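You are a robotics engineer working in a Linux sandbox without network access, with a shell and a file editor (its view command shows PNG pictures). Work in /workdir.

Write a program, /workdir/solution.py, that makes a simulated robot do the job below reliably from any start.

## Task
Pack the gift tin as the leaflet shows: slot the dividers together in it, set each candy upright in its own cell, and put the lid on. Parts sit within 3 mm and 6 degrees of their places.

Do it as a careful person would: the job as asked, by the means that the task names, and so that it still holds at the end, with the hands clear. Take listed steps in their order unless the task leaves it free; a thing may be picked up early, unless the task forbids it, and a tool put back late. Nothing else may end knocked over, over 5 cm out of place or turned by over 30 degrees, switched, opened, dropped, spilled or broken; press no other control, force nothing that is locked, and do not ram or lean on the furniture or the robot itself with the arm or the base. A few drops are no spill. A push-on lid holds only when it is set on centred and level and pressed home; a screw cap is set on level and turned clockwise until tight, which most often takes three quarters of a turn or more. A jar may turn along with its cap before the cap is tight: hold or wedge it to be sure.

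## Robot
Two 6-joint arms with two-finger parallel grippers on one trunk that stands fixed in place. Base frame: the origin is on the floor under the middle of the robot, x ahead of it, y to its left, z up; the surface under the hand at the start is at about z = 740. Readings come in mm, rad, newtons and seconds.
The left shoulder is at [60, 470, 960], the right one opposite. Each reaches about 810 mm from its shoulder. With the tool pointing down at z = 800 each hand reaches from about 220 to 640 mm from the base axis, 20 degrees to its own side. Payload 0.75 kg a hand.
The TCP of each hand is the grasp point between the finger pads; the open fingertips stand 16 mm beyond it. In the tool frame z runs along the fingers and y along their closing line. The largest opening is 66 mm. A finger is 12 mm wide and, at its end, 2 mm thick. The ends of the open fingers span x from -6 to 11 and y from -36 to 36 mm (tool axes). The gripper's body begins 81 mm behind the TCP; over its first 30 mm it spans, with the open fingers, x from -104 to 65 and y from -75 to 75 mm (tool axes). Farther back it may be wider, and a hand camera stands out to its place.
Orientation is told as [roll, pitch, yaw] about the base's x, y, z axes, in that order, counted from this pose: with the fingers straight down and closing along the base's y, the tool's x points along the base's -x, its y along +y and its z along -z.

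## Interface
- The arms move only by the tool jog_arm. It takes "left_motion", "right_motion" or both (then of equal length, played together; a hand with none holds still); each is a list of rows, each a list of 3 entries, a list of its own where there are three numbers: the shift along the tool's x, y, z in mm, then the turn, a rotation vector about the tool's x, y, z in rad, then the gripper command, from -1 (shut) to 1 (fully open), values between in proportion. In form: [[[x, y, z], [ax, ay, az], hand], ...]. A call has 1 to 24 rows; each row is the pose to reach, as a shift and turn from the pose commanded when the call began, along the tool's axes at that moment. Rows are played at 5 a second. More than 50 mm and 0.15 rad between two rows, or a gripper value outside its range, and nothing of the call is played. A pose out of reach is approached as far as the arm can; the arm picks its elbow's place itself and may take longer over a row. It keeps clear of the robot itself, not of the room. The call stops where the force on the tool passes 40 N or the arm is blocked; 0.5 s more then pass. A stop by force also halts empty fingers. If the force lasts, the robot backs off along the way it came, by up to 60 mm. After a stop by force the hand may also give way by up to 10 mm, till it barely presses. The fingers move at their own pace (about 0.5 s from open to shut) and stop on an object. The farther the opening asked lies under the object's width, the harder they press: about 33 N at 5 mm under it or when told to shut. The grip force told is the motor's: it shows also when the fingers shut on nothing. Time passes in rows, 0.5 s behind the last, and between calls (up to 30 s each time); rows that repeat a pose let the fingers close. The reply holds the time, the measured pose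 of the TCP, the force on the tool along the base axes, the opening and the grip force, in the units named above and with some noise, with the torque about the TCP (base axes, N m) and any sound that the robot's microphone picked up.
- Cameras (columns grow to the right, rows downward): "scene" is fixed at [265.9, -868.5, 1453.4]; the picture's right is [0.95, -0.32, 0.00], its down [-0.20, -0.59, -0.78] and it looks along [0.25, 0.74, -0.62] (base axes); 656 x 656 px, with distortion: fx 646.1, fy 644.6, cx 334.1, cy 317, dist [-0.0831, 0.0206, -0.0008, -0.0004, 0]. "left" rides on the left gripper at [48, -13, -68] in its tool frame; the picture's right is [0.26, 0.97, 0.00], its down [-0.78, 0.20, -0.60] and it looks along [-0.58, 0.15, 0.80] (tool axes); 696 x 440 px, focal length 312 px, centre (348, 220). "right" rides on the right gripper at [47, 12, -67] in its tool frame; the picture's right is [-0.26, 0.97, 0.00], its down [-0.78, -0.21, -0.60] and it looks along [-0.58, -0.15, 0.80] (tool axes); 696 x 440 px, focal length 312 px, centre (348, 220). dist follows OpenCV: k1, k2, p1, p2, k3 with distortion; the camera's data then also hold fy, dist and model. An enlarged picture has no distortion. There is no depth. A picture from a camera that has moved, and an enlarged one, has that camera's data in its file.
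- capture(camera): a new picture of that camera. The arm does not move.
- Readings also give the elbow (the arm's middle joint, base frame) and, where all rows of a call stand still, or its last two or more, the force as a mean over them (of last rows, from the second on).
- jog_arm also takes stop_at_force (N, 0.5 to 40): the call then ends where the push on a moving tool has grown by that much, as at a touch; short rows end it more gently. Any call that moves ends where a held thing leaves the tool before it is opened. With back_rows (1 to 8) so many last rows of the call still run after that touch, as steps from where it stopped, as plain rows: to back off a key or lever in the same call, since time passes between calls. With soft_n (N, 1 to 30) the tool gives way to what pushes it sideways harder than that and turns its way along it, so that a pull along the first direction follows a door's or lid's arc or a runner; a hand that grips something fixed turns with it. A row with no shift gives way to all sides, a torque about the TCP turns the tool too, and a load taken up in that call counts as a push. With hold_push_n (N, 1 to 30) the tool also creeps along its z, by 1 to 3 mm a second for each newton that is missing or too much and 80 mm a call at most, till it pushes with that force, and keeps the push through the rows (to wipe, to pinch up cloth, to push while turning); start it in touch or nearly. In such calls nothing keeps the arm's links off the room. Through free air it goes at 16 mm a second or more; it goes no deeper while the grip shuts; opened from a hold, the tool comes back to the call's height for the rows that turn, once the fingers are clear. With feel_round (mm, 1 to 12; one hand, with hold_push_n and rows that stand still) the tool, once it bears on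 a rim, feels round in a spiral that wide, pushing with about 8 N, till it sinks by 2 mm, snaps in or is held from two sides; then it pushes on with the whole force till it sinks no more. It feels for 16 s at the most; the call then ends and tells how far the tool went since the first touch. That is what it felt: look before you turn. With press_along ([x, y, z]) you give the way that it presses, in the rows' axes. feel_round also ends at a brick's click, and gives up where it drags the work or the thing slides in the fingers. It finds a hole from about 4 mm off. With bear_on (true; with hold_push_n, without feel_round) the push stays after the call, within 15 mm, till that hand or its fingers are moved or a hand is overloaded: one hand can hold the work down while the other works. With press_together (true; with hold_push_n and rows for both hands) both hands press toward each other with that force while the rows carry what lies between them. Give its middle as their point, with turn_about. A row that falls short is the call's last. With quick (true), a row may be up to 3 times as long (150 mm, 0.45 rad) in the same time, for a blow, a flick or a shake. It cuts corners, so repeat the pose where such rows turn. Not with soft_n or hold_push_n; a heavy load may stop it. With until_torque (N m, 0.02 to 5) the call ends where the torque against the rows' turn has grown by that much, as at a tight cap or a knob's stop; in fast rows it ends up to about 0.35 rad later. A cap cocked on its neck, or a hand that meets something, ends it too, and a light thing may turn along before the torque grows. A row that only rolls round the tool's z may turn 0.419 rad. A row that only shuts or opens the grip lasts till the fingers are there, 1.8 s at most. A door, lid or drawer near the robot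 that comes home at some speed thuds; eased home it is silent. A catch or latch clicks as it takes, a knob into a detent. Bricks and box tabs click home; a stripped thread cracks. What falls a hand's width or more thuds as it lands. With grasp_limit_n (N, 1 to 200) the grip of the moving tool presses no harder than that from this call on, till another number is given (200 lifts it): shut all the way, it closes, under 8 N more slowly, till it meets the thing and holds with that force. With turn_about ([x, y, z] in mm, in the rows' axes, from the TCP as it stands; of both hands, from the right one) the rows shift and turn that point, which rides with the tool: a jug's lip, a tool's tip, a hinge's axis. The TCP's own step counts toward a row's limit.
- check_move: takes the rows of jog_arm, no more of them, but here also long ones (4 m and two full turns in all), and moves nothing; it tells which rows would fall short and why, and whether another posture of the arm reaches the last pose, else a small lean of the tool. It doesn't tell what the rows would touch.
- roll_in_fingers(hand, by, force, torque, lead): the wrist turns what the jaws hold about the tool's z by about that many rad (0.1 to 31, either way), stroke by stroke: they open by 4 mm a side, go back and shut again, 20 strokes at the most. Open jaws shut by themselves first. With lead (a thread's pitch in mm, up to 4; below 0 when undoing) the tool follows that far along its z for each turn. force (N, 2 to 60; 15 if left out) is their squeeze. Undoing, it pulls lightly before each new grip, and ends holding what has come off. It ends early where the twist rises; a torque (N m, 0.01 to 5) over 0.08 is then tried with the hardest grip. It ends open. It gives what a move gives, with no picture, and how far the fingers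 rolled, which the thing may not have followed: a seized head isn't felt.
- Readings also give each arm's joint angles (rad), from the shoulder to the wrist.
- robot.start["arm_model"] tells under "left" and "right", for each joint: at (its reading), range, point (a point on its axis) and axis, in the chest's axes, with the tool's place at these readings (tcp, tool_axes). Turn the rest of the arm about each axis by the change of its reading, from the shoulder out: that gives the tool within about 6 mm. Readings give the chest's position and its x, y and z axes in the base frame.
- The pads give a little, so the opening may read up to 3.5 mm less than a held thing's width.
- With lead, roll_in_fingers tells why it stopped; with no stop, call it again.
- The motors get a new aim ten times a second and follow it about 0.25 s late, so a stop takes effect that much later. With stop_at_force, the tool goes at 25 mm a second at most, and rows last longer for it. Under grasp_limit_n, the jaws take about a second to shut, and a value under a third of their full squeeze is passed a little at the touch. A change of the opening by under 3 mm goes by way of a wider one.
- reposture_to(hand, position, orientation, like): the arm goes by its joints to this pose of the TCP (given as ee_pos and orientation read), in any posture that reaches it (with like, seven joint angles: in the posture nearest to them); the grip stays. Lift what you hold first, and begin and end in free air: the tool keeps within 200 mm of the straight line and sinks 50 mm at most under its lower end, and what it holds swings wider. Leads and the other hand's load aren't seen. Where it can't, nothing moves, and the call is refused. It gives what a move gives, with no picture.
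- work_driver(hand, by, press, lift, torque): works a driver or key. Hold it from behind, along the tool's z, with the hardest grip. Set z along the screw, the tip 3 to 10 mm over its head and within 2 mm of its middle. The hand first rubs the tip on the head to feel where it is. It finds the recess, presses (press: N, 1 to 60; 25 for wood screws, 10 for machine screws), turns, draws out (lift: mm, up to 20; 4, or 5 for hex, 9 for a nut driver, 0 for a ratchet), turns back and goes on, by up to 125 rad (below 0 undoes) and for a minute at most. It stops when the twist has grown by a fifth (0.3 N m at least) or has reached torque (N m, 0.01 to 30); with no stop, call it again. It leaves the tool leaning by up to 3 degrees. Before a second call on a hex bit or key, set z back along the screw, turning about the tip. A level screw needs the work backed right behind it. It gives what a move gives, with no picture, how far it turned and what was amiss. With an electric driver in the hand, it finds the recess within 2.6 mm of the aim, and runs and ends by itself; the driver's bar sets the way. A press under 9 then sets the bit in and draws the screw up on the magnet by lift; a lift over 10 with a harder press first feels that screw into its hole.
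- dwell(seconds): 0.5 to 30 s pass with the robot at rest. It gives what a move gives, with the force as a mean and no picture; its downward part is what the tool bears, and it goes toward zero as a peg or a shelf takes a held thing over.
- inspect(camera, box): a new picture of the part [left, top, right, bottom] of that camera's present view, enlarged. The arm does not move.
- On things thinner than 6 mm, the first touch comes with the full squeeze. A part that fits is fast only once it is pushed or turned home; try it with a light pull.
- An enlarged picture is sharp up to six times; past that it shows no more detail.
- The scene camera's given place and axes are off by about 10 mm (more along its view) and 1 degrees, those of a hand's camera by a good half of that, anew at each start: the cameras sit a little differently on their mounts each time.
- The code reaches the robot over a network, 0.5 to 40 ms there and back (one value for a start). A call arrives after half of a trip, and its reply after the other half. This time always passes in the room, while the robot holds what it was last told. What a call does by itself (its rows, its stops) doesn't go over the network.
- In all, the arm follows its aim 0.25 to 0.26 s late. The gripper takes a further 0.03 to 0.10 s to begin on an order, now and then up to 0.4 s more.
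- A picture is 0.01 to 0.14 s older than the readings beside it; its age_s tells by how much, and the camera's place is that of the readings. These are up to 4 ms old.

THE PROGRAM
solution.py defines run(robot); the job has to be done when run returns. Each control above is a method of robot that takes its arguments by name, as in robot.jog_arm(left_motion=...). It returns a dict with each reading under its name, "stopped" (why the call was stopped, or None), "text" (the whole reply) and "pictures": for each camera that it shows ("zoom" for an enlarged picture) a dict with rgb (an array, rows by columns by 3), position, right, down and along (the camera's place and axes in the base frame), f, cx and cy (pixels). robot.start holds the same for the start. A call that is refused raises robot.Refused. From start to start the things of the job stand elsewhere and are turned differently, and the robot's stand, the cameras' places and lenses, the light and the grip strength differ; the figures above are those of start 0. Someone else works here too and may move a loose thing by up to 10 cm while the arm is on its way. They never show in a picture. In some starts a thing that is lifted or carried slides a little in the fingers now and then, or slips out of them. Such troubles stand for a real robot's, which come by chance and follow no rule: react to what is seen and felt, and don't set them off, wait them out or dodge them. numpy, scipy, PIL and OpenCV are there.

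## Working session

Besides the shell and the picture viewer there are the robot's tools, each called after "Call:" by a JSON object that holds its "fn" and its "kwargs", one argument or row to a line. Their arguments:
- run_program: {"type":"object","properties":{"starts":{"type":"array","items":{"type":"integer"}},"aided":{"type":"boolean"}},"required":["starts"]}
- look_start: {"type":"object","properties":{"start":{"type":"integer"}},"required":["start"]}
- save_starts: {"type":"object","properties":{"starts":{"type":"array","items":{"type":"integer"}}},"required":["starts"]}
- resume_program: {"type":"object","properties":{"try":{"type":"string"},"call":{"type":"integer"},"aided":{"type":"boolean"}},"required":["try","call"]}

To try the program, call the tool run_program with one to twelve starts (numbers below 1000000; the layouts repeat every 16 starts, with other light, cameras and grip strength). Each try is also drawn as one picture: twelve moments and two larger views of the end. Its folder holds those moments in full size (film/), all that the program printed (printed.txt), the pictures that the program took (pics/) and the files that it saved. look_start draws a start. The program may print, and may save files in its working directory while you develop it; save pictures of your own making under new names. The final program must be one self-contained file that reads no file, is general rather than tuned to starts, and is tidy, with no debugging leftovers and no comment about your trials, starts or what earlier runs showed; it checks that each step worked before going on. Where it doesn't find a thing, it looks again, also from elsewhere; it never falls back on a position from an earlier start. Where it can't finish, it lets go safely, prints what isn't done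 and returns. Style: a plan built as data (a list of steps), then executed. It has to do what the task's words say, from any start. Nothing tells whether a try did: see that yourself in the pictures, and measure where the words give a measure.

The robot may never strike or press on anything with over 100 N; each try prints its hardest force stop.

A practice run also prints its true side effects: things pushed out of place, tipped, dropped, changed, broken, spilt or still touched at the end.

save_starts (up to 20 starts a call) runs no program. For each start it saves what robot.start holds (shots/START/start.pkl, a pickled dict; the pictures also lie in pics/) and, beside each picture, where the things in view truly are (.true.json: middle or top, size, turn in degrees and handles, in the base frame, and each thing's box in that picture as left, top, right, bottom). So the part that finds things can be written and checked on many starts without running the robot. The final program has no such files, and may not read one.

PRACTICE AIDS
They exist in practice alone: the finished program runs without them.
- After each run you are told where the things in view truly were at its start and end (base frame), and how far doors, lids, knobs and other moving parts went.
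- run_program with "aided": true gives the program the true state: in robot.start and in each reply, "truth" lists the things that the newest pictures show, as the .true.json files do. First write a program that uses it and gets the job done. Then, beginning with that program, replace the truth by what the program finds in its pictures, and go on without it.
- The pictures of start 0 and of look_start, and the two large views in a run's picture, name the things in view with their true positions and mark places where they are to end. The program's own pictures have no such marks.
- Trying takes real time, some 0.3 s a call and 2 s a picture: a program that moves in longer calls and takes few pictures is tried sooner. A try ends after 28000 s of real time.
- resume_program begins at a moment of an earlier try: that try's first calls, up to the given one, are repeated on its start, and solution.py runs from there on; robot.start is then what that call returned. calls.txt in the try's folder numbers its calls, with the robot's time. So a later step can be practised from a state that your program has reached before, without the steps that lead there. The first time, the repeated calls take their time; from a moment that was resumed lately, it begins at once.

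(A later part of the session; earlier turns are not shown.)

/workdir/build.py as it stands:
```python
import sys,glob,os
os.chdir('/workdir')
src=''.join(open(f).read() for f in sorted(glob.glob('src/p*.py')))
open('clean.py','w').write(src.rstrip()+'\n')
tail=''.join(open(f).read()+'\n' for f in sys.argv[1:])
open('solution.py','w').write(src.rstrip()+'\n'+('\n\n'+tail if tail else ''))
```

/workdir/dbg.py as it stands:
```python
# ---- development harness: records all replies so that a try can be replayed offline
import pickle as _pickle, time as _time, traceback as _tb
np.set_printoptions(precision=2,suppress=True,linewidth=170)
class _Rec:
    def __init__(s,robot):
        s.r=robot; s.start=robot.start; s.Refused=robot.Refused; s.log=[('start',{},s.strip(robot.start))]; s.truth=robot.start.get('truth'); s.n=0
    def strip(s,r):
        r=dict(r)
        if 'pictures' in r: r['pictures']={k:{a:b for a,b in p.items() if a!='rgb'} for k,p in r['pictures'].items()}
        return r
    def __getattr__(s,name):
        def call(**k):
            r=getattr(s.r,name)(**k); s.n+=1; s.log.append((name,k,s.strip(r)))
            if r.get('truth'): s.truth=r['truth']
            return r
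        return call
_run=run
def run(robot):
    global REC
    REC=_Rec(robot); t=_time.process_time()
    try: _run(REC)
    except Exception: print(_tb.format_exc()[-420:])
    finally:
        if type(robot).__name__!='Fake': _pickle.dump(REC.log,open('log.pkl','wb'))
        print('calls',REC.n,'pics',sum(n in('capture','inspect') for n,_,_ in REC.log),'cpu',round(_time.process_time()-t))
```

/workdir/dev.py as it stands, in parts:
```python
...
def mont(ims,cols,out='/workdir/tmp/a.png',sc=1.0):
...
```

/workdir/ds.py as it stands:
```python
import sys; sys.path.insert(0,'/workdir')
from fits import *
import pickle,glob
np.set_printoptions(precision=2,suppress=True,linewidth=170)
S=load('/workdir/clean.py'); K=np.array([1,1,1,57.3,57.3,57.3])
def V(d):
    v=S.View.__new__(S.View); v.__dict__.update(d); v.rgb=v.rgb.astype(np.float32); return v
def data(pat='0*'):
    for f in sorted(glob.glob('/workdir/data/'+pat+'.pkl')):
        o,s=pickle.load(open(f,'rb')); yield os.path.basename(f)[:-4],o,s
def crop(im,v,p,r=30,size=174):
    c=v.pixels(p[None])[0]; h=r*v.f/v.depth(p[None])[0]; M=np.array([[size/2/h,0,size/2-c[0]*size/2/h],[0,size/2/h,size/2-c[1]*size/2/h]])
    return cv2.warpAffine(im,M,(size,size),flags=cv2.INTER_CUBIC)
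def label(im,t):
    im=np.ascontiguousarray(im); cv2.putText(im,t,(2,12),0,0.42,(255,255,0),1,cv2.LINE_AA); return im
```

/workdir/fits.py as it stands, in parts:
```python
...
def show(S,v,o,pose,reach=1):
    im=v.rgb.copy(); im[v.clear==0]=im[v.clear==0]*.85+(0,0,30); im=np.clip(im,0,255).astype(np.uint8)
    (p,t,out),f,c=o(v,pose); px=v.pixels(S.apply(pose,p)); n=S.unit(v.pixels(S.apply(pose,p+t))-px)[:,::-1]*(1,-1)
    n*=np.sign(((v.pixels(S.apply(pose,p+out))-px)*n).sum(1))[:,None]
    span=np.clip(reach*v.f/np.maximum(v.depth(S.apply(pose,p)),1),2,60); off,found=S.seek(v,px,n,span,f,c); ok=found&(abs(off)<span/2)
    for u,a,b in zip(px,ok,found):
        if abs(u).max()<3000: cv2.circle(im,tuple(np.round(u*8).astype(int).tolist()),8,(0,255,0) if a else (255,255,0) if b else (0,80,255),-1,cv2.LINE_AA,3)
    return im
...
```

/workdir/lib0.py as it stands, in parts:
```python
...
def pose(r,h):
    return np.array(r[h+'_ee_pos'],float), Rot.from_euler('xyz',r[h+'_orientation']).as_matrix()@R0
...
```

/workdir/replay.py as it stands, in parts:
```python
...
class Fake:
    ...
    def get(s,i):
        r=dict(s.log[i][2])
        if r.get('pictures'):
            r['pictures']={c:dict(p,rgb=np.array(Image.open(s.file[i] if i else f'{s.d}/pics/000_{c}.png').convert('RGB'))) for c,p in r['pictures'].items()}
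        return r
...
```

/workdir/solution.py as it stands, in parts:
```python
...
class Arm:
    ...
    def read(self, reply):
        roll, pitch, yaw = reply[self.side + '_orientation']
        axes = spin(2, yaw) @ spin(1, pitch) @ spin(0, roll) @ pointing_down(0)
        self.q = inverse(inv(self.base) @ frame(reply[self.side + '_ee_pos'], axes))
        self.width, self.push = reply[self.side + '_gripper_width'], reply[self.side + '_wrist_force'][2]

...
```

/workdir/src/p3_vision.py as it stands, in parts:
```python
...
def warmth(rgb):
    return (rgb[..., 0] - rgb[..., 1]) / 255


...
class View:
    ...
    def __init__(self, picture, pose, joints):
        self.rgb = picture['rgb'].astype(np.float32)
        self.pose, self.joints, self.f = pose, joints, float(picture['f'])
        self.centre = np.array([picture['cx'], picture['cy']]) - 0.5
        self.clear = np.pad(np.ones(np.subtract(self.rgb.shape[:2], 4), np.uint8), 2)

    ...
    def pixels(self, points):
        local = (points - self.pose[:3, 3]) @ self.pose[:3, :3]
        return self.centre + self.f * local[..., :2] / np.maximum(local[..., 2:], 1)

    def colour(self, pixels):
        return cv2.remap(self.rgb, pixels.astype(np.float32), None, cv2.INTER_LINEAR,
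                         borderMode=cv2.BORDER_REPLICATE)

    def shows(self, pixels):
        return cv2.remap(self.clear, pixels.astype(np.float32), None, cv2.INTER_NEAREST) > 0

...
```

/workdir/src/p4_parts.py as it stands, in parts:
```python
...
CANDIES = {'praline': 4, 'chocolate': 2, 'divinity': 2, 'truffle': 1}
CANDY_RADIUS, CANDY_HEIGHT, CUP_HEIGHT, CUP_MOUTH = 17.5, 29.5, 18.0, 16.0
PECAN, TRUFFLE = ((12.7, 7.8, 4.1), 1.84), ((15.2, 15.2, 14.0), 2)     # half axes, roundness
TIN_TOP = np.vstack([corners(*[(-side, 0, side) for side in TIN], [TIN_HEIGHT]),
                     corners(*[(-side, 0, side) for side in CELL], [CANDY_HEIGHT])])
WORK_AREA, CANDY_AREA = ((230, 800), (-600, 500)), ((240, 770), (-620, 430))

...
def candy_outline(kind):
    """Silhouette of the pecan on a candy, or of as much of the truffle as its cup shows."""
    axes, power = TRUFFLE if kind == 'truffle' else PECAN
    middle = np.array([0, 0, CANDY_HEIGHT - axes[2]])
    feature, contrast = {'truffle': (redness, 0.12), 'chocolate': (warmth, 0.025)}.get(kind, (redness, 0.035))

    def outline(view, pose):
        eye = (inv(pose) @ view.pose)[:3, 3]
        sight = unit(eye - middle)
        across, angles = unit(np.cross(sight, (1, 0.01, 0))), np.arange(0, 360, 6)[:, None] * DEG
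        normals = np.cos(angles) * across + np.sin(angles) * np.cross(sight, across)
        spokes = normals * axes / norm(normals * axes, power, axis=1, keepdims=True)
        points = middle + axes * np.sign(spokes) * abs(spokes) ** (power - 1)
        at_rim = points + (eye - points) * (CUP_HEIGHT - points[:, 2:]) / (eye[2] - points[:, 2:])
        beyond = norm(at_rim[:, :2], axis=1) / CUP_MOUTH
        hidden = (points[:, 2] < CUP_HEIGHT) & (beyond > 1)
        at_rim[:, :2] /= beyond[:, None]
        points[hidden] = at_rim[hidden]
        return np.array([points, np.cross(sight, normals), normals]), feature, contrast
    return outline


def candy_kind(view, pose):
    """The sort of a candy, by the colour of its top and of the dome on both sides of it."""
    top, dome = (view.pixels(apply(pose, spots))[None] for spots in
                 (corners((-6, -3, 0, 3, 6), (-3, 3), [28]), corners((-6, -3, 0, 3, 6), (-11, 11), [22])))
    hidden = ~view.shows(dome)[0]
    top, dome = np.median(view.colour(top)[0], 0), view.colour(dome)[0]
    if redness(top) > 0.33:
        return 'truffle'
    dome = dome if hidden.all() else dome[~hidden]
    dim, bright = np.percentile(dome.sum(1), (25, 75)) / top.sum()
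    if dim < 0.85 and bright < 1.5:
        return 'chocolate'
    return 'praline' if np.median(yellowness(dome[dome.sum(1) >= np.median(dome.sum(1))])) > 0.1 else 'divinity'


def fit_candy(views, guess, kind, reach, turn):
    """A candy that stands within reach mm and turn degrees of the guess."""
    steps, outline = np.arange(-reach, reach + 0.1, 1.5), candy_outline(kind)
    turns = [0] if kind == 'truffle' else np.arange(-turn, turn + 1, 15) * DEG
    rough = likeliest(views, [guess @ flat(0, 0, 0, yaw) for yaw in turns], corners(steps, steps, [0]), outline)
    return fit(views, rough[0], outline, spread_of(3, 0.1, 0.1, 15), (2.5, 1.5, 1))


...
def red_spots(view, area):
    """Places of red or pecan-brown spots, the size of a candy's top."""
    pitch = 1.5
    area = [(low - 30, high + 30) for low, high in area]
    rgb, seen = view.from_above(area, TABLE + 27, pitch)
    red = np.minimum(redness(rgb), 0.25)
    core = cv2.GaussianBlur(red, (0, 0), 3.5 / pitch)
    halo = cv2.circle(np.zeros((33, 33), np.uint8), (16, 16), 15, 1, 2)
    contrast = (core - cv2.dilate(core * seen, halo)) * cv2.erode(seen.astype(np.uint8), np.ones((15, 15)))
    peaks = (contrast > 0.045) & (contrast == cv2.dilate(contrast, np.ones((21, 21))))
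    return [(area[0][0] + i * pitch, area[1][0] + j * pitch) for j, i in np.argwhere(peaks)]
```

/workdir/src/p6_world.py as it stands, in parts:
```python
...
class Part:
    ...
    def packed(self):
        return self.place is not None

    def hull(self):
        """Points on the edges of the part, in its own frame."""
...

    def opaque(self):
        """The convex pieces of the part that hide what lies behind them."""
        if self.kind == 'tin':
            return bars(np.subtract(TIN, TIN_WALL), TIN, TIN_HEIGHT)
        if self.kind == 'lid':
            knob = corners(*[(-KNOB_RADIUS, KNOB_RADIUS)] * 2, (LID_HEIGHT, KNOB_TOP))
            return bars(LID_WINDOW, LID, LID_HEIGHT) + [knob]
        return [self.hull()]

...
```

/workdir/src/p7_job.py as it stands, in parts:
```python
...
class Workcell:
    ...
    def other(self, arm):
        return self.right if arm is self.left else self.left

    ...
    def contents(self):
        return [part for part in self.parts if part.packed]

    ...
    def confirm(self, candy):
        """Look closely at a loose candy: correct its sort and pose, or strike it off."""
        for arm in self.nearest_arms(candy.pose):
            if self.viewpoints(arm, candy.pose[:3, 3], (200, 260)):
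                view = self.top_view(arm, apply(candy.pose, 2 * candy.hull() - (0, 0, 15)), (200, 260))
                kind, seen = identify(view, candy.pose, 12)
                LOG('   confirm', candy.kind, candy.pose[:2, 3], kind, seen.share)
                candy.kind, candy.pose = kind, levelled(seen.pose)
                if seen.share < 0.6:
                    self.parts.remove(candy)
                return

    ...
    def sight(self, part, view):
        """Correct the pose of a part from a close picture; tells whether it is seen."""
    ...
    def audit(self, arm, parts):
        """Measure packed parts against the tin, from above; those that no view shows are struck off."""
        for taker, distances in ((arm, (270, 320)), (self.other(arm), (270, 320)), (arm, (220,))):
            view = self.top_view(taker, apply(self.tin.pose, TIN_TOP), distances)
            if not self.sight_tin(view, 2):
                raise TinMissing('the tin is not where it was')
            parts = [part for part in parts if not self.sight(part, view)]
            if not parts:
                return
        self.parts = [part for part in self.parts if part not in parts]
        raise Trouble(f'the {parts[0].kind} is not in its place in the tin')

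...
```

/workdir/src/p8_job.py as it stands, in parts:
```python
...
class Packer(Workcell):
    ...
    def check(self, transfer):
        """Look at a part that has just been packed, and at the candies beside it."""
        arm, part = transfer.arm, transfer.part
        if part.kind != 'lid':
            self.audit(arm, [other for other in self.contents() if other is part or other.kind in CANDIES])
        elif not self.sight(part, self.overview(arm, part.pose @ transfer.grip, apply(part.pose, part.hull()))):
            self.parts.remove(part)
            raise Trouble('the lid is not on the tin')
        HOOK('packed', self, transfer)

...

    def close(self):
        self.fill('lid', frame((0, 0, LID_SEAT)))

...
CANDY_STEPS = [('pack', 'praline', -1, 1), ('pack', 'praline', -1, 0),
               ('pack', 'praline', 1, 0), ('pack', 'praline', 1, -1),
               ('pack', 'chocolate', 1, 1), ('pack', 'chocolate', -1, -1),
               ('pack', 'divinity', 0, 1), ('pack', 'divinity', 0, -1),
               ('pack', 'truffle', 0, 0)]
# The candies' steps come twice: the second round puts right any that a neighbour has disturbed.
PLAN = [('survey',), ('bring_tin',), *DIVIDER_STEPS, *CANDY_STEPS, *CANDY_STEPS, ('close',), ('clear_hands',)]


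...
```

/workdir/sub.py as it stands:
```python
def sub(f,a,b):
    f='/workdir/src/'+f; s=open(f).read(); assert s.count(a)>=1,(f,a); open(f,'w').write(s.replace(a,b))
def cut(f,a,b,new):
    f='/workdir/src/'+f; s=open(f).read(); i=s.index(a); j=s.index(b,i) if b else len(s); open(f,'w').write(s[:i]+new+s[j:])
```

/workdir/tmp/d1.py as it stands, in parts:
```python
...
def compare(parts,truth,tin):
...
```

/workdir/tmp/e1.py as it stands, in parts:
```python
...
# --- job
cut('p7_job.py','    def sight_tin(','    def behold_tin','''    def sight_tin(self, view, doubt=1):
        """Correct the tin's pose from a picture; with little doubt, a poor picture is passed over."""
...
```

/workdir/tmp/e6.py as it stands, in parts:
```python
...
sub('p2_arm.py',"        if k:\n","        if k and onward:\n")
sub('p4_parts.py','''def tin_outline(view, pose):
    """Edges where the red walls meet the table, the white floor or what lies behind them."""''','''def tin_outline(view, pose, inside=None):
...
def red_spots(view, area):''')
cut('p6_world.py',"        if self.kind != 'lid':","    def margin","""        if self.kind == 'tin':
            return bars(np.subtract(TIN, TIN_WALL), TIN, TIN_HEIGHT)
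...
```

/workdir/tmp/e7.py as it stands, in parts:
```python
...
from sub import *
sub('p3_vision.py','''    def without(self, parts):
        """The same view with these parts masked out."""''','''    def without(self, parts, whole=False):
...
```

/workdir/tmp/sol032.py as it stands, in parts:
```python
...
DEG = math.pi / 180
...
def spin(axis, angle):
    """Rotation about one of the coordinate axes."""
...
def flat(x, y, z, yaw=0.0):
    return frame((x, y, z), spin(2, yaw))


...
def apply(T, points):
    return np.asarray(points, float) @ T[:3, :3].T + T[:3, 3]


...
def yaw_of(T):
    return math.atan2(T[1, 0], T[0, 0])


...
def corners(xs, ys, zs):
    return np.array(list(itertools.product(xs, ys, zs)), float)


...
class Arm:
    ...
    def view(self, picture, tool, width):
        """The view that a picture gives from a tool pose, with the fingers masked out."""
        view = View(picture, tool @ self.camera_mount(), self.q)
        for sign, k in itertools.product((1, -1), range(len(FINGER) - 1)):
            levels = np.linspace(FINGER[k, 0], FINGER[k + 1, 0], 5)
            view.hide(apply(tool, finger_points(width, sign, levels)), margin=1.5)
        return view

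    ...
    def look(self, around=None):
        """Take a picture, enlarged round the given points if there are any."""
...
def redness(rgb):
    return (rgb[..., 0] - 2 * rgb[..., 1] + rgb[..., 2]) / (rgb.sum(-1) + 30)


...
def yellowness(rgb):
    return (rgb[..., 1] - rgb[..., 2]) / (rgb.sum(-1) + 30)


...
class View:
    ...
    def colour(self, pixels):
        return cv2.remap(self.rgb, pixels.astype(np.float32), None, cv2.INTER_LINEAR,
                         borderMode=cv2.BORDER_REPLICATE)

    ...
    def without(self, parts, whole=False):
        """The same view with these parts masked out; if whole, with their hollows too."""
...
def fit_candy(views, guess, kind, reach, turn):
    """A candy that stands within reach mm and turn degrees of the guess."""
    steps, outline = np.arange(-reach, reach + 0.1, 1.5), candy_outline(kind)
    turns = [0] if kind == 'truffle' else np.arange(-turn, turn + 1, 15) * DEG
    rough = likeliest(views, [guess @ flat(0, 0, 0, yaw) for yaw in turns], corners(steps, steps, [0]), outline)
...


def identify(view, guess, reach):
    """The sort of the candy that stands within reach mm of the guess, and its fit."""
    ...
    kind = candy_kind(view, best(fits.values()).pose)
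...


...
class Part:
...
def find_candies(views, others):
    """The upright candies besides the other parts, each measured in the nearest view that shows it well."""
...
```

View /workdir/tmp/b.png

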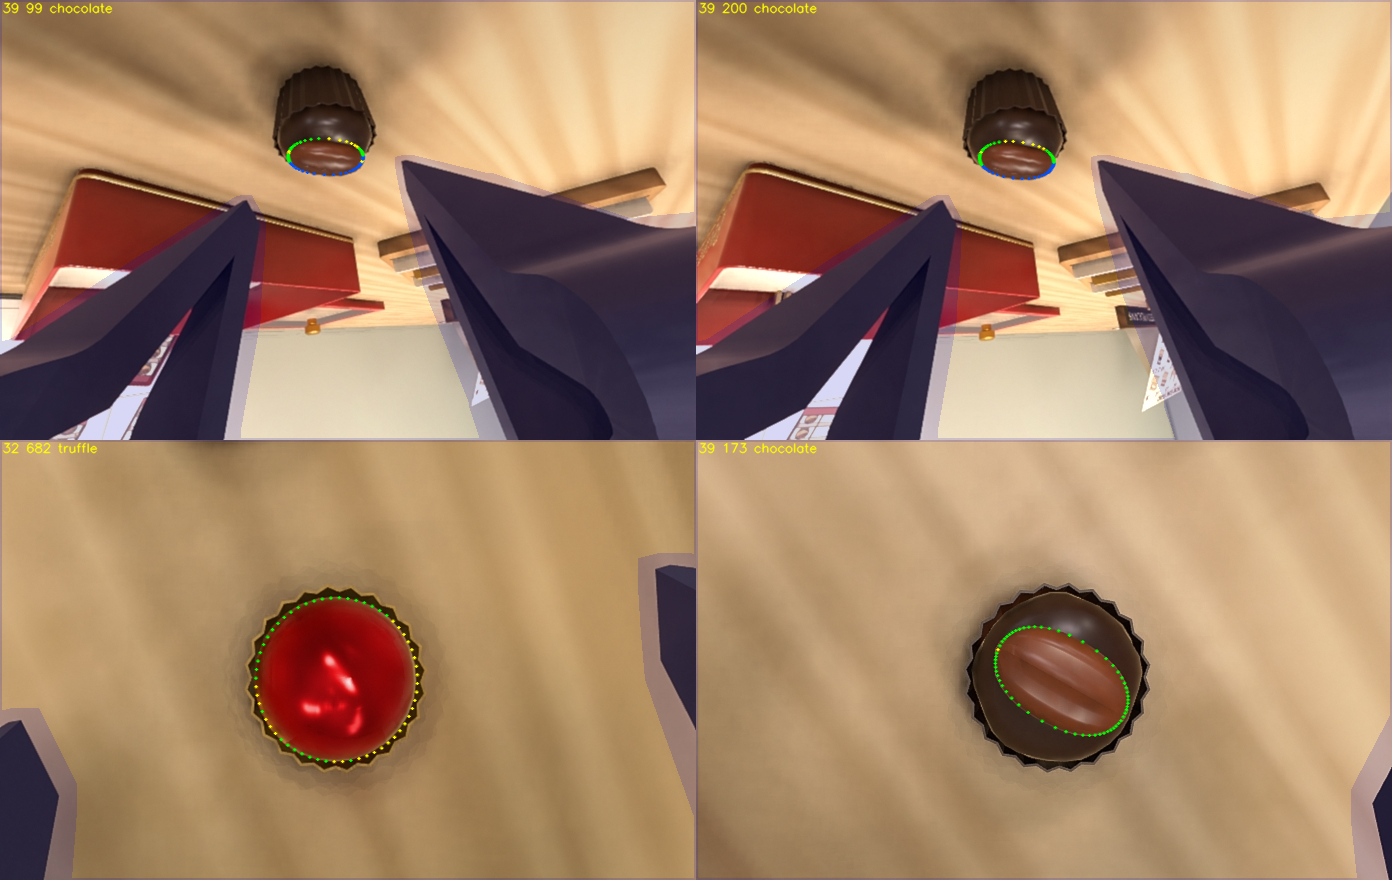

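View /workdir/tmp/a.png

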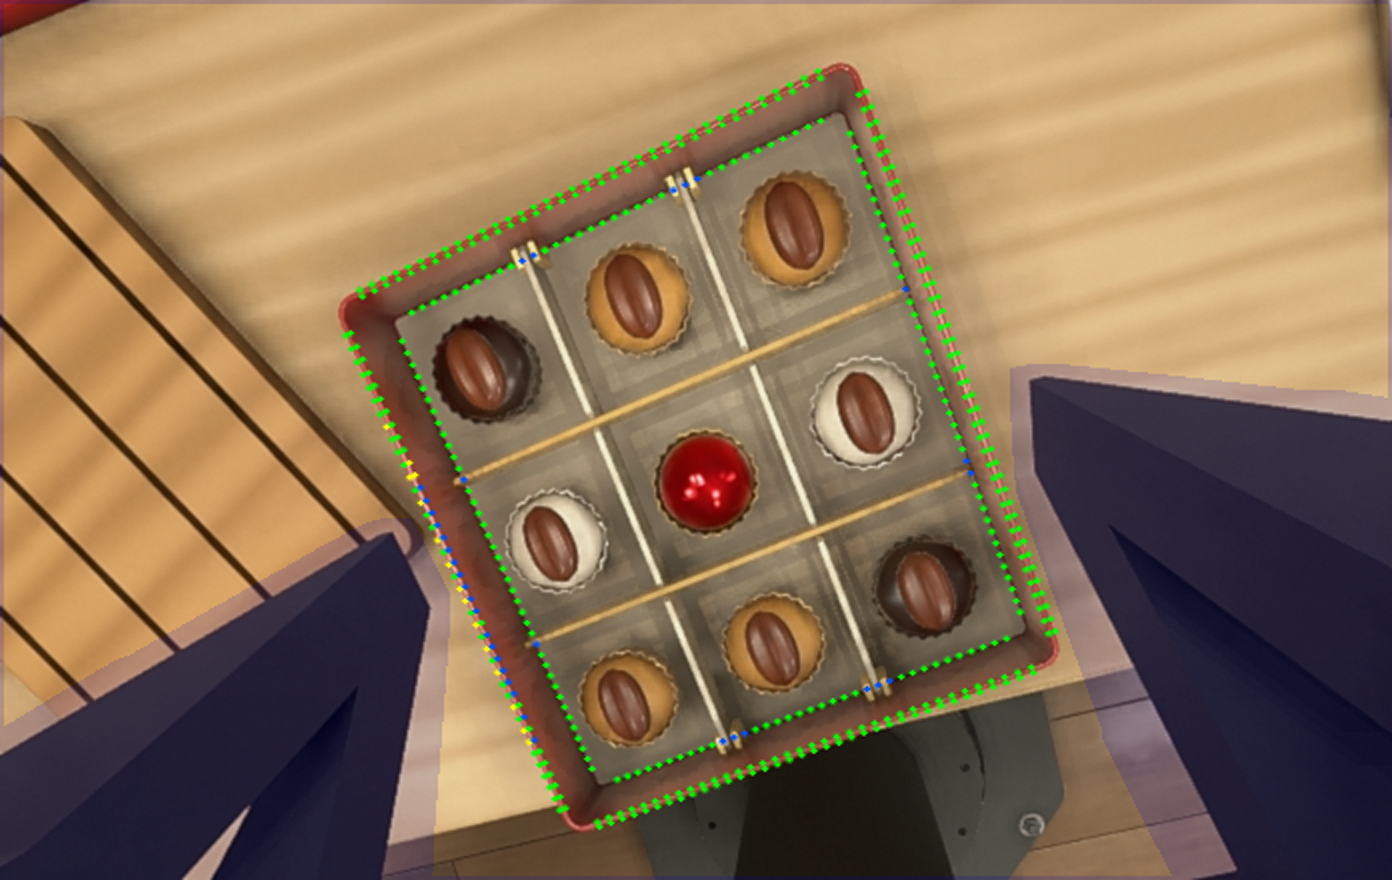

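```bash
cd /workdir; cat > tmp/c8.py <<'E'
import sys; sys.path.insert(0,'/workdir')
from ds import *
NAME={'praline':'pecan praline','chocolate':'pecan chocolate','divinity':'divinity candy','truffle':'foil truffle'}
E=[dict(e,run=n[-2:],v=V(e['view'])) for n,o,s in data('03*') for e in o if e['kind'] in ('chocolate','truffle') and not (e['packed'] and n[:3]=='032')]
def err(e,pose):
    T=[t for t in e['truth'] if t['name']==NAME[e['kind']]]
    if not T: return None
    t=min(T,key=lambda t:np.linalg.norm(np.array(t['centre'][:2])-e['guess'][:2,3]))
    if np.linalg.norm(np.array(t['centre'][:2])-e['guess'][:2,3])>25: return None
    return (np.degrees(S.yaw_of(pose))-t['yaw']+90)%180-90
oo=S.candy_outline
def test(kind,feat,con,show=False):
    S.candy_outline=(lambda k:(lambda v,p:(oo(k)(v,p)[0],feat,con))) if feat else oo
    R=[]
    for e in E:
        if e['kind']!=kind: continue
        r=S.fit_candy([e['v']],e['guess'],kind,*((6,15) if e['what']=='held' else (12,90))); x=err(e,r.pose)
        if x is None: continue
        R.append([r.share,abs(x)*(kind!='truffle')])
        if show and (r.share<.75 or R[-1][1]>3): print('   ',e['run'],e['call'],e['what'],e['packed'],round(r.share,2),round(x,1))
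    R=np.array(R)
    return 'n%d share min %.2f p10 %.2f mean %.2f| yaw rms %.1f max %.1f'%(len(R),R[:,0].min(),np.percentile(R[:,0],10),R[:,0].mean(),np.sqrt((R[:,1]**2).mean()),R[:,1].max())
if __name__=='__main__':
    L=lambda a,b,c:(lambda x:(a*x[...,0]+b*x[...,1]+c*x[...,2])/255)
    for k,(f,c) in {'old':(None,0),'R-2G+B':(L(1,-2,1),.02),'R-1.3G':(L(1,-1.3,0),.02),'R-1.2G':(L(1,-1.2,0),.02),'R-1.4G':(L(1,-1.4,0),.018),'R-1.5G+.3B':(L(1,-1.5,.3),.02),'R-1.3G/':(lambda x:(x[...,0]-1.3*x[...,1])/(x.sum(-1)+200),.012)}.items(): print(k,test('chocolate',f,c),flush=True)
    for ax in ((15.2,15.2,14),(14.9,14.9,14),(14.7,14.7,14),(14.9,14.9,14.9),(14.7,14.7,13.5)):
        S.TRUFFLE=(ax,2); print(ax,test('truffle',None,0))
E
python tmp/c8.py
```

```text
old n77 share min 0.42 p10 0.80 mean 0.90| yaw rms 1.9 max 6.2
R-2G+B n77 share min 0.55 p10 0.78 mean 0.90| yaw rms 1.7 max 5.7
R-1.3G n77 share min 0.55 p10 0.78 mean 0.92| yaw rms 1.8 max 5.9
R-1.2G n77 share min 0.78 p10 0.83 mean 0.93| yaw rms 1.8 max 6.3
R-1.4G n77 share min 0.40 p10 0.73 mean 0.89| yaw rms 9.7 max 58.6
R-1.5G+.3B n77 share min 0.58 p10 0.79 mean 0.91| yaw rms 1.8 max 5.7
R-1.3G/ n77 share min 0.37 p10 0.55 mean 0.85| yaw rms 12.7 max 59.8
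(15.2, 15.2, 14) n21 share min 0.57 p10 0.57 mean 0.73| yaw rms 0.0 max 0.0
(14.9, 14.9, 14) n21 share min 0.47 p10 0.68 mean 0.85| yaw rms 0.0 max 0.0
(14.7, 14.7, 14) n21 share min 0.62 p10 0.70 mean 0.90| yaw rms 0.0 max 0.0
(14.9, 14.9, 14.9) n21 share min 0.52 p10 0.70 mean 0.86| yaw rms 0.0 max 0.0
(14.7, 14.7, 13.5) n21 share min 0.70 p10 0.72 mean 0.89| yaw rms 0.0 max 0.0
```

```bash
cd /workdir; cat > tmp/e8.py <<'E'
import sys; sys.path.insert(0,'/workdir')
from sub import *
sub('p3_vision.py',"return (rgb[..., 0] - rgb[..., 1]) / 255","return (rgb[..., 0] - 1.2 * rgb[..., 1]) / 255")
sub('p4_parts.py',"(warmth, 0.025)","(warmth, 0.02)")
sub('p4_parts.py',"((15.2, 15.2, 14.0), 2)","((14.7, 14.7, 13.8), 2)")
sub('p4_parts.py',"    area = [(low - 30, high + 30) for low, high in area]\n","")
sub('p4_parts.py',"((240, 770), (-620, 430))","((210, 800), (-650, 430))")
E
python tmp/e8.py; python build.py dev_run.py dbg.py; cat > tmp/d2.py <<'E'
import sys; sys.path.insert(0,'/workdir')
from ds import *
from tmp.d1 import compare,KIND
S.LOG=lambda *a:0
ims=[]
for n,o,s in list(data('03*'))[int(sys.argv[1])::2]:
    for e in s:
        others=[S.Part(*p) for p in e['parts'] if p[2] is not None or p[0] not in S.CANDIES and not ('divider' in p[0] and e['call']>400) and not (p[0]=='rack' and e['call']>400)]
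        C=S.find_candies([V(v) for v in e['views']],others)
        out=[x for x in compare([(p.kind,p.pose,p.place) for p in others+C],e['truth'],e['parts'][0][1]) if not any(k in x for k in('divider','rack','lid','tray'))]
        print(n[2:3],n[-2:],e['call'],len(C),'; '.join(out),flush=True)
E
(python tmp/d2.py 0 > tmp/o0.txt 2>&1 & python tmp/d2.py 1 > tmp/o1.txt 2>&1; wait); sort tmp/o0.txt tmp/o1.txt | cut -c1-300
```

```text
0 20 602 6 
0 20 767 4 
0 20 79 9 
0 22 1124 0 
0 22 676 4 
0 22 78 9 
0 24 138 8 MISS divinity [ 669. -330.  755.] t0
0 24 230 8 MISS divinity [ 669. -330.  755.] t0
0 24 80 8 MISS divinity [ 669. -330.  755.] t0
0 26 137 9 MISS chocolate [386.  96. 757.] t81; extra divinity [389. 108.]
0 26 186 8 MISS chocolate [386.  96. 757.] t81
0 26 79 9 
0 28 185 9 
0 28 782 5 
0 28 79 9 
0 30 135 8 MISS chocolate [ 679. -317.  755.] t0; MISS chocolate [615.  -9. 755.] t0; extra divinity [620. -19.]
0 30 714 4 MISS chocolate [ 679. -317.  755.] t0; MISS chocolate [615.  -9. 755.] t0; extra divinity [620. -17.]
0 30 79 9 MISS chocolate [615.  -9. 755.] t0; extra divinity [620. -18.]
2 32 1092 1 MISS truffle [ 613. -176.  755.] t0; extra truffle [ 619. -191.]
2 32 677 5 MISS divinity [ 620. -111.  755.] t0; MISS truffle [ 613. -176.  755.] t0; MISS chocolate [ 668. -411.  755.] t0; extra chocolate [ 669. -427.]; extra truffle [ 620. -190.]; extra divinity [ 626. -126.]
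2 32 745 5 MISS divinity [ 620. -111.  755.] t0; MISS truffle [ 613. -176.  755.] t0; MISS chocolate [ 668. -411.  755.] t0; extra truffle [ 619. -191.]; extra chocolate [ 668. -427.]; extra divinity [ 627. -125.]
2 32 814 5 MISS divinity [ 620. -111.  755.] t0; MISS truffle [ 613. -176.  755.] t0; MISS chocolate [ 668. -411.  755.] t0; extra truffle [ 619. -191.]; extra chocolate [ 668. -427.]; extra divinity [ 627. -125.]
2 32 97 9 MISS divinity [ 620. -111.  755.] t0; MISS praline [ 623. -277.  755.] t0; MISS truffle [ 613. -176.  755.] t0; MISS chocolate [ 668. -411.  755.] t0; MISS praline [ 697. -480.  755.] t0; extra praline [ 627. -293.]; extra chocolate [ 669. -428.]; extra truffle [ 618. -190.]; extra pralinebash:  9104 Killed                     python tmp/d2.py 1 > tmp/o1.txt 2>&1
```

```bash
cd /workdir; python - <<'E'
from sub import *
sub('p3_vision.py',"self.rgb = picture['rgb'].astype(np.float32)","self.rgb = picture['rgb']")
sub('p3_vision.py',"cv2.remap(self.rgb, pixels.astype(np.float32), None, cv2.INTER_LINEAR,","cv2.remap(self.rgb.astype(np.float32), pixels.astype(np.float32), None, cv2.INTER_LINEAR,")
E
sed -i 's/v.rgb=v.rgb.astype(np.float32); //' ds.py; sed -i 's/im=v.rgb.copy();/im=v.rgb.astype(np.float32);/' fits.py; python build.py dev_run.py dbg.py
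cat > tmp/d3.py <<'E'
import sys; sys.path.insert(0,'/workdir')
from ds import *
ims=[]
for pat,k,c in (('030_start30',0,(615,-9)),('032_start39',1,(598,1)),('030_start26',1,(386,96)),('030_start23',2,None)):
  for n,o,s in data(pat):
    e=s[k]
    if c is None:
        print([(t['name'],t['centre'],t.get('tilt')) for t in e['truth'] if t.get('tilt',0)>20]); c=[t['centre'][:2] for t in e['truth'] if t.get('tilt',0)>60][0]
    p=np.array([*c,757.]); vs=[V(v) for v in e['views']]; vs=[v for v in vs if v.shows(v.pixels(p[None])[None])[0,0]]; vs.sort(key=lambda v:np.linalg.norm(v.pose[:3,3]-p))
    for v in (vs+vs[-1:]*6)[:6]:
        kd,r=S.identify(v,S.flat(*c,740),9); ims.append(label(crop(v.rgb,v,p,45,230),'%s %d %d'%(kd,r.matched,np.linalg.norm(v.pose[:3,3]-p))))
mont(ims,6)
E
python tmp/d3.py
```

```text
[('pecan praline', [398.0, -10.0, 759.0], 82)]
```

View /workdir/tmp/a.png

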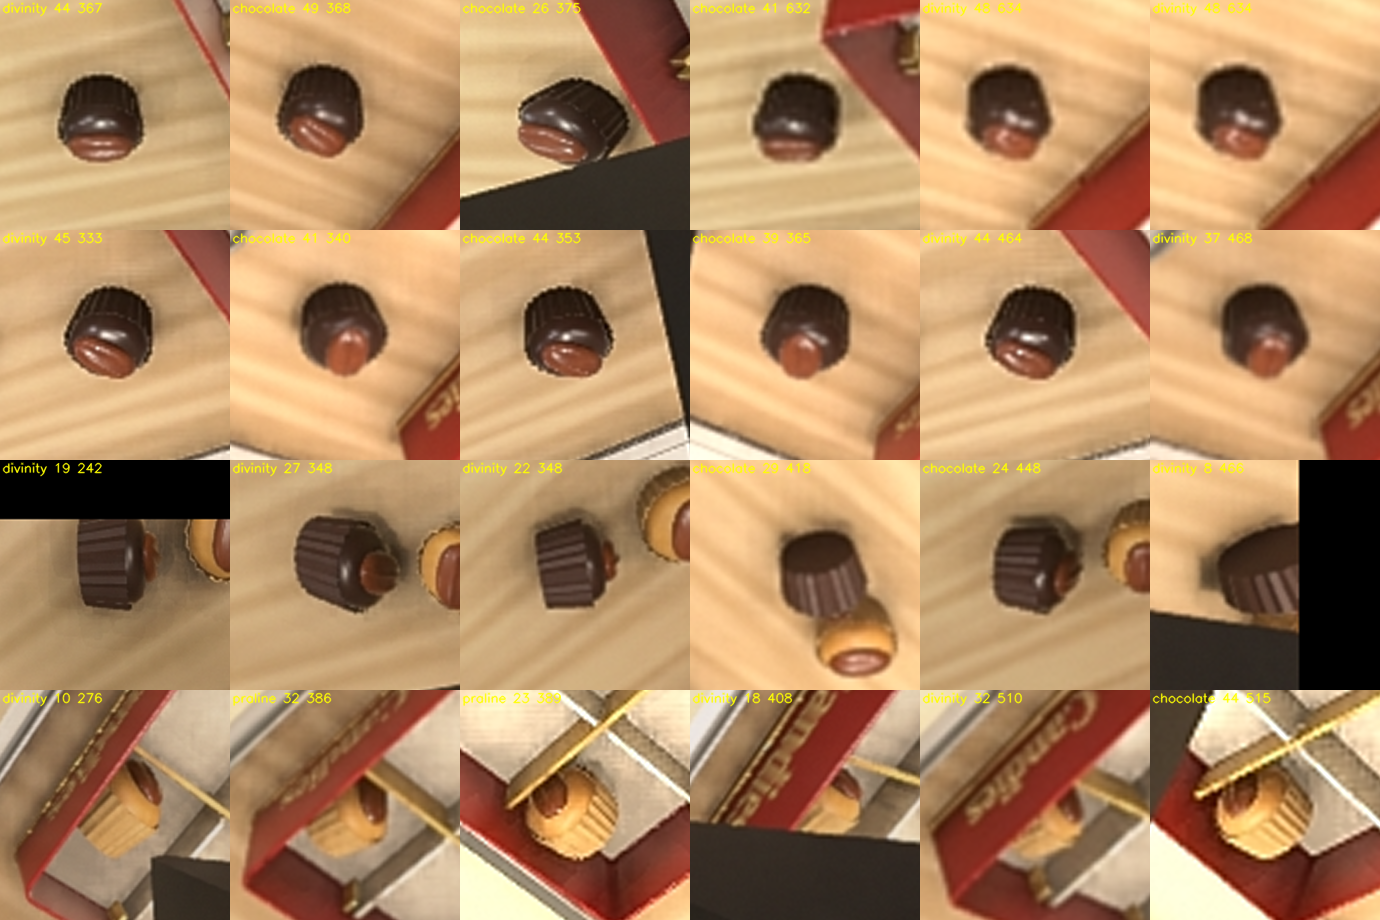

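```bash
cd /workdir; cat > tmp/e9.py <<'E'
import sys; sys.path.insert(0,'/workdir')
from sub import *
cut('p4_parts.py',"def candy_kind","def fit_candy",'''def candy_kind(view, pose):
    """The sort of a candy, by the colour of its top and of the side of its dome that faces the camera."""
    eye = (inv(pose) @ view.pose)[:3, 3]
    spokes = np.array([spin(2, math.atan2(eye[1], eye[0]) + angle * DEG)[:, 0] for angle in range(-70, 71, 10)])
    top, dome = (np.median(view.colour(view.pixels(apply(pose, spots))[None])[0], 0) for spots in
                 (corners((-6, -3, 0, 3, 6), (-3, 3), [28]), 13 * spokes + (0, 0, 21)))
    if redness(top) > 0.33:
        return 'truffle'
    if dome.sum() < 0.95 * top.sum():
        return 'chocolate'
    return 'praline' if yellowness(dome) > 0.1 else 'divinity'


''')
sub('p7_job.py',"""            parts = [part for part in parts if not self.sight(part, view)]
""","""            parts = [part for part in parts
                     if not self.sight(part, taker.look(part.surroundings()) if part.kind in CANDIES else view)]
""")
sub('p6_world.py',"    def opaque(self):",'''    def surroundings(self):
        """Points round a candy, for an enlarged picture to take in."""
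        return apply(self.pose, self.hull() * (1.7, 1.7, 1))

    def opaque(self):''')
sub('p7_job.py',"apply(candy.pose, 2 * candy.hull() - (0, 0, 15))","candy.surroundings()")
sub('p8_job.py','''"""Look at a part that has just been packed, and at the candies beside it."""''','''"""Measure a part that has just been packed."""''')
sub('p8_job.py',"[other for other in self.contents() if other is part or other.kind in CANDIES])","[part])")
sub('p8_job.py',"    def close(self):",'''    def review(self):
        """Measure all the candies in the tin once more."""
        self.audit(self.right, [part for part in self.contents() if part.kind in CANDIES])

    def close(self):''')
sub('p8_job.py',"*CANDY_STEPS, *CANDY_STEPS, ('close',), ('clear_hands',)]","*CANDY_STEPS,\n        ('review',), *CANDY_STEPS, ('close',), ('clear_hands',)]")
E
python tmp/e9.py; python build.py dev_run.py dbg.py
cat > tmp/d4.py <<'E'
import sys; sys.path.insert(0,'/workdir')
from ds import *
from tmp.d1 import KIND
R={}
for f in sorted(glob.glob('/workdir/data/03*'))[int(sys.argv[1])::2]:
  for n,o,s in data(os.path.basename(f)[:-4]):
    e=s[0]
    for k,p,pl in e['parts']:
        if k not in S.CANDIES: continue
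        T=[t for t in e['truth'] if KIND.get(t['name']) in S.CANDIES and np.linalg.norm(p[:2,3]-t['centre'][:2])<22]
        if not T: continue
        tk=KIND[T[0]['name']]
        for v in map(V,e['views']):
            c=p[:3,3]+(0,0,25)
            if np.linalg.norm(v.pose[:3,3]-c)<480 and v.shows(v.pixels(c+S.corners((-17,17),(-17,17),[0]))[None]).all():
                v=v.without([S.Part(*e['parts'][0])],True)
                kd,r=S.identify(v,p,6)
                if r.matched>28:
                    eye=(S.inv(r.pose)@v.pose)[:3,3]; sp=np.array([S.spin(2,np.arctan2(eye[1],eye[0])+a*S.DEG)[:,0] for a in range(-70,71,10)])
                    top,dome=(np.median(v.colour(v.pixels(S.apply(r.pose,x))[None])[0],0) for x in (S.corners((-6,-3,0,3,6),(-3,3),[28]),13*sp+(0,0,21)))
                    R.setdefault(tk,[]).append((kd==tk,S.redness(top),dome.sum()/top.sum(),S.yellowness(dome)))
for k,r in R.items(): r=np.array(r); print(k,len(r),'wrong',int(len(r)-r[:,0].sum()),*[np.percentile(r[:,i],[0,5,50,95,100]) for i in(1,2,3)])
E
(python tmp/d4.py 0 > tmp/o0.txt 2>&1 & python tmp/d4.py 1 > tmp/o1.txt 2>&1; wait); sort tmp/o0.txt tmp/o1.txt | cut -c1-300
```

```text
chocolate 36 wrong 0 [0.07 0.09 0.11 0.14 0.14] [0.36 0.43 0.51 0.64 0.65] [0.04 0.04 0.06 0.08 0.08]
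chocolate 40 wrong 0 [0.06 0.08 0.11 0.13 0.14] [0.37 0.41 0.5  0.59 0.62] [0.04 0.05 0.06 0.07 0.08]
divinity 35 wrong 0 [0.05 0.06 0.12 0.13 0.14] [1.62 1.96 2.48 2.72 2.75] [0.01 0.02 0.04 0.05 0.05]
divinity 36 wrong 0 [0.08 0.09 0.12 0.14 0.14] [1.76 2.   2.49 2.67 2.73] [0.01 0.02 0.03 0.05 0.05]
praline 69 wrong 0 [0.08 0.09 0.11 0.14 0.15] [1.21 1.25 1.6  1.82 1.84] [0.14 0.14 0.15 0.16 0.16]
praline 73 wrong 0 [0.06 0.07 0.11 0.14 0.15] [1.14 1.22 1.6  1.84 1.89] [0.14 0.14 0.15 0.16 0.16]
truffle 21 wrong 0 [0.35 0.48 0.64 0.75 0.75] [0.47 0.56 0.79 0.93 0.95] [-0.01 -0.    0.01  0.02  0.05]
truffle 21 wrong 2 [0.31 0.45 0.6  0.71 0.74] [0.58 0.6  0.83 0.92 0.98] [-0.01 -0.01  0.    0.09  0.17]
```

```bash
cd /workdir; python - <<'E'
from sub import *
sub('p4_parts.py',"redness(top) > 0.33","redness(top) > 0.25")
sub('p4_parts.py',"0.95 * top.sum()","0.9 * top.sum()")
E
echo "FAILS=3" >> dev_run.py; python build.py dev_run.py dbg.py; cp solution.py tmp/sol033.py; python -c "import ast;ast.parse(open('solution.py').read())"
```

```text
(no output)
```

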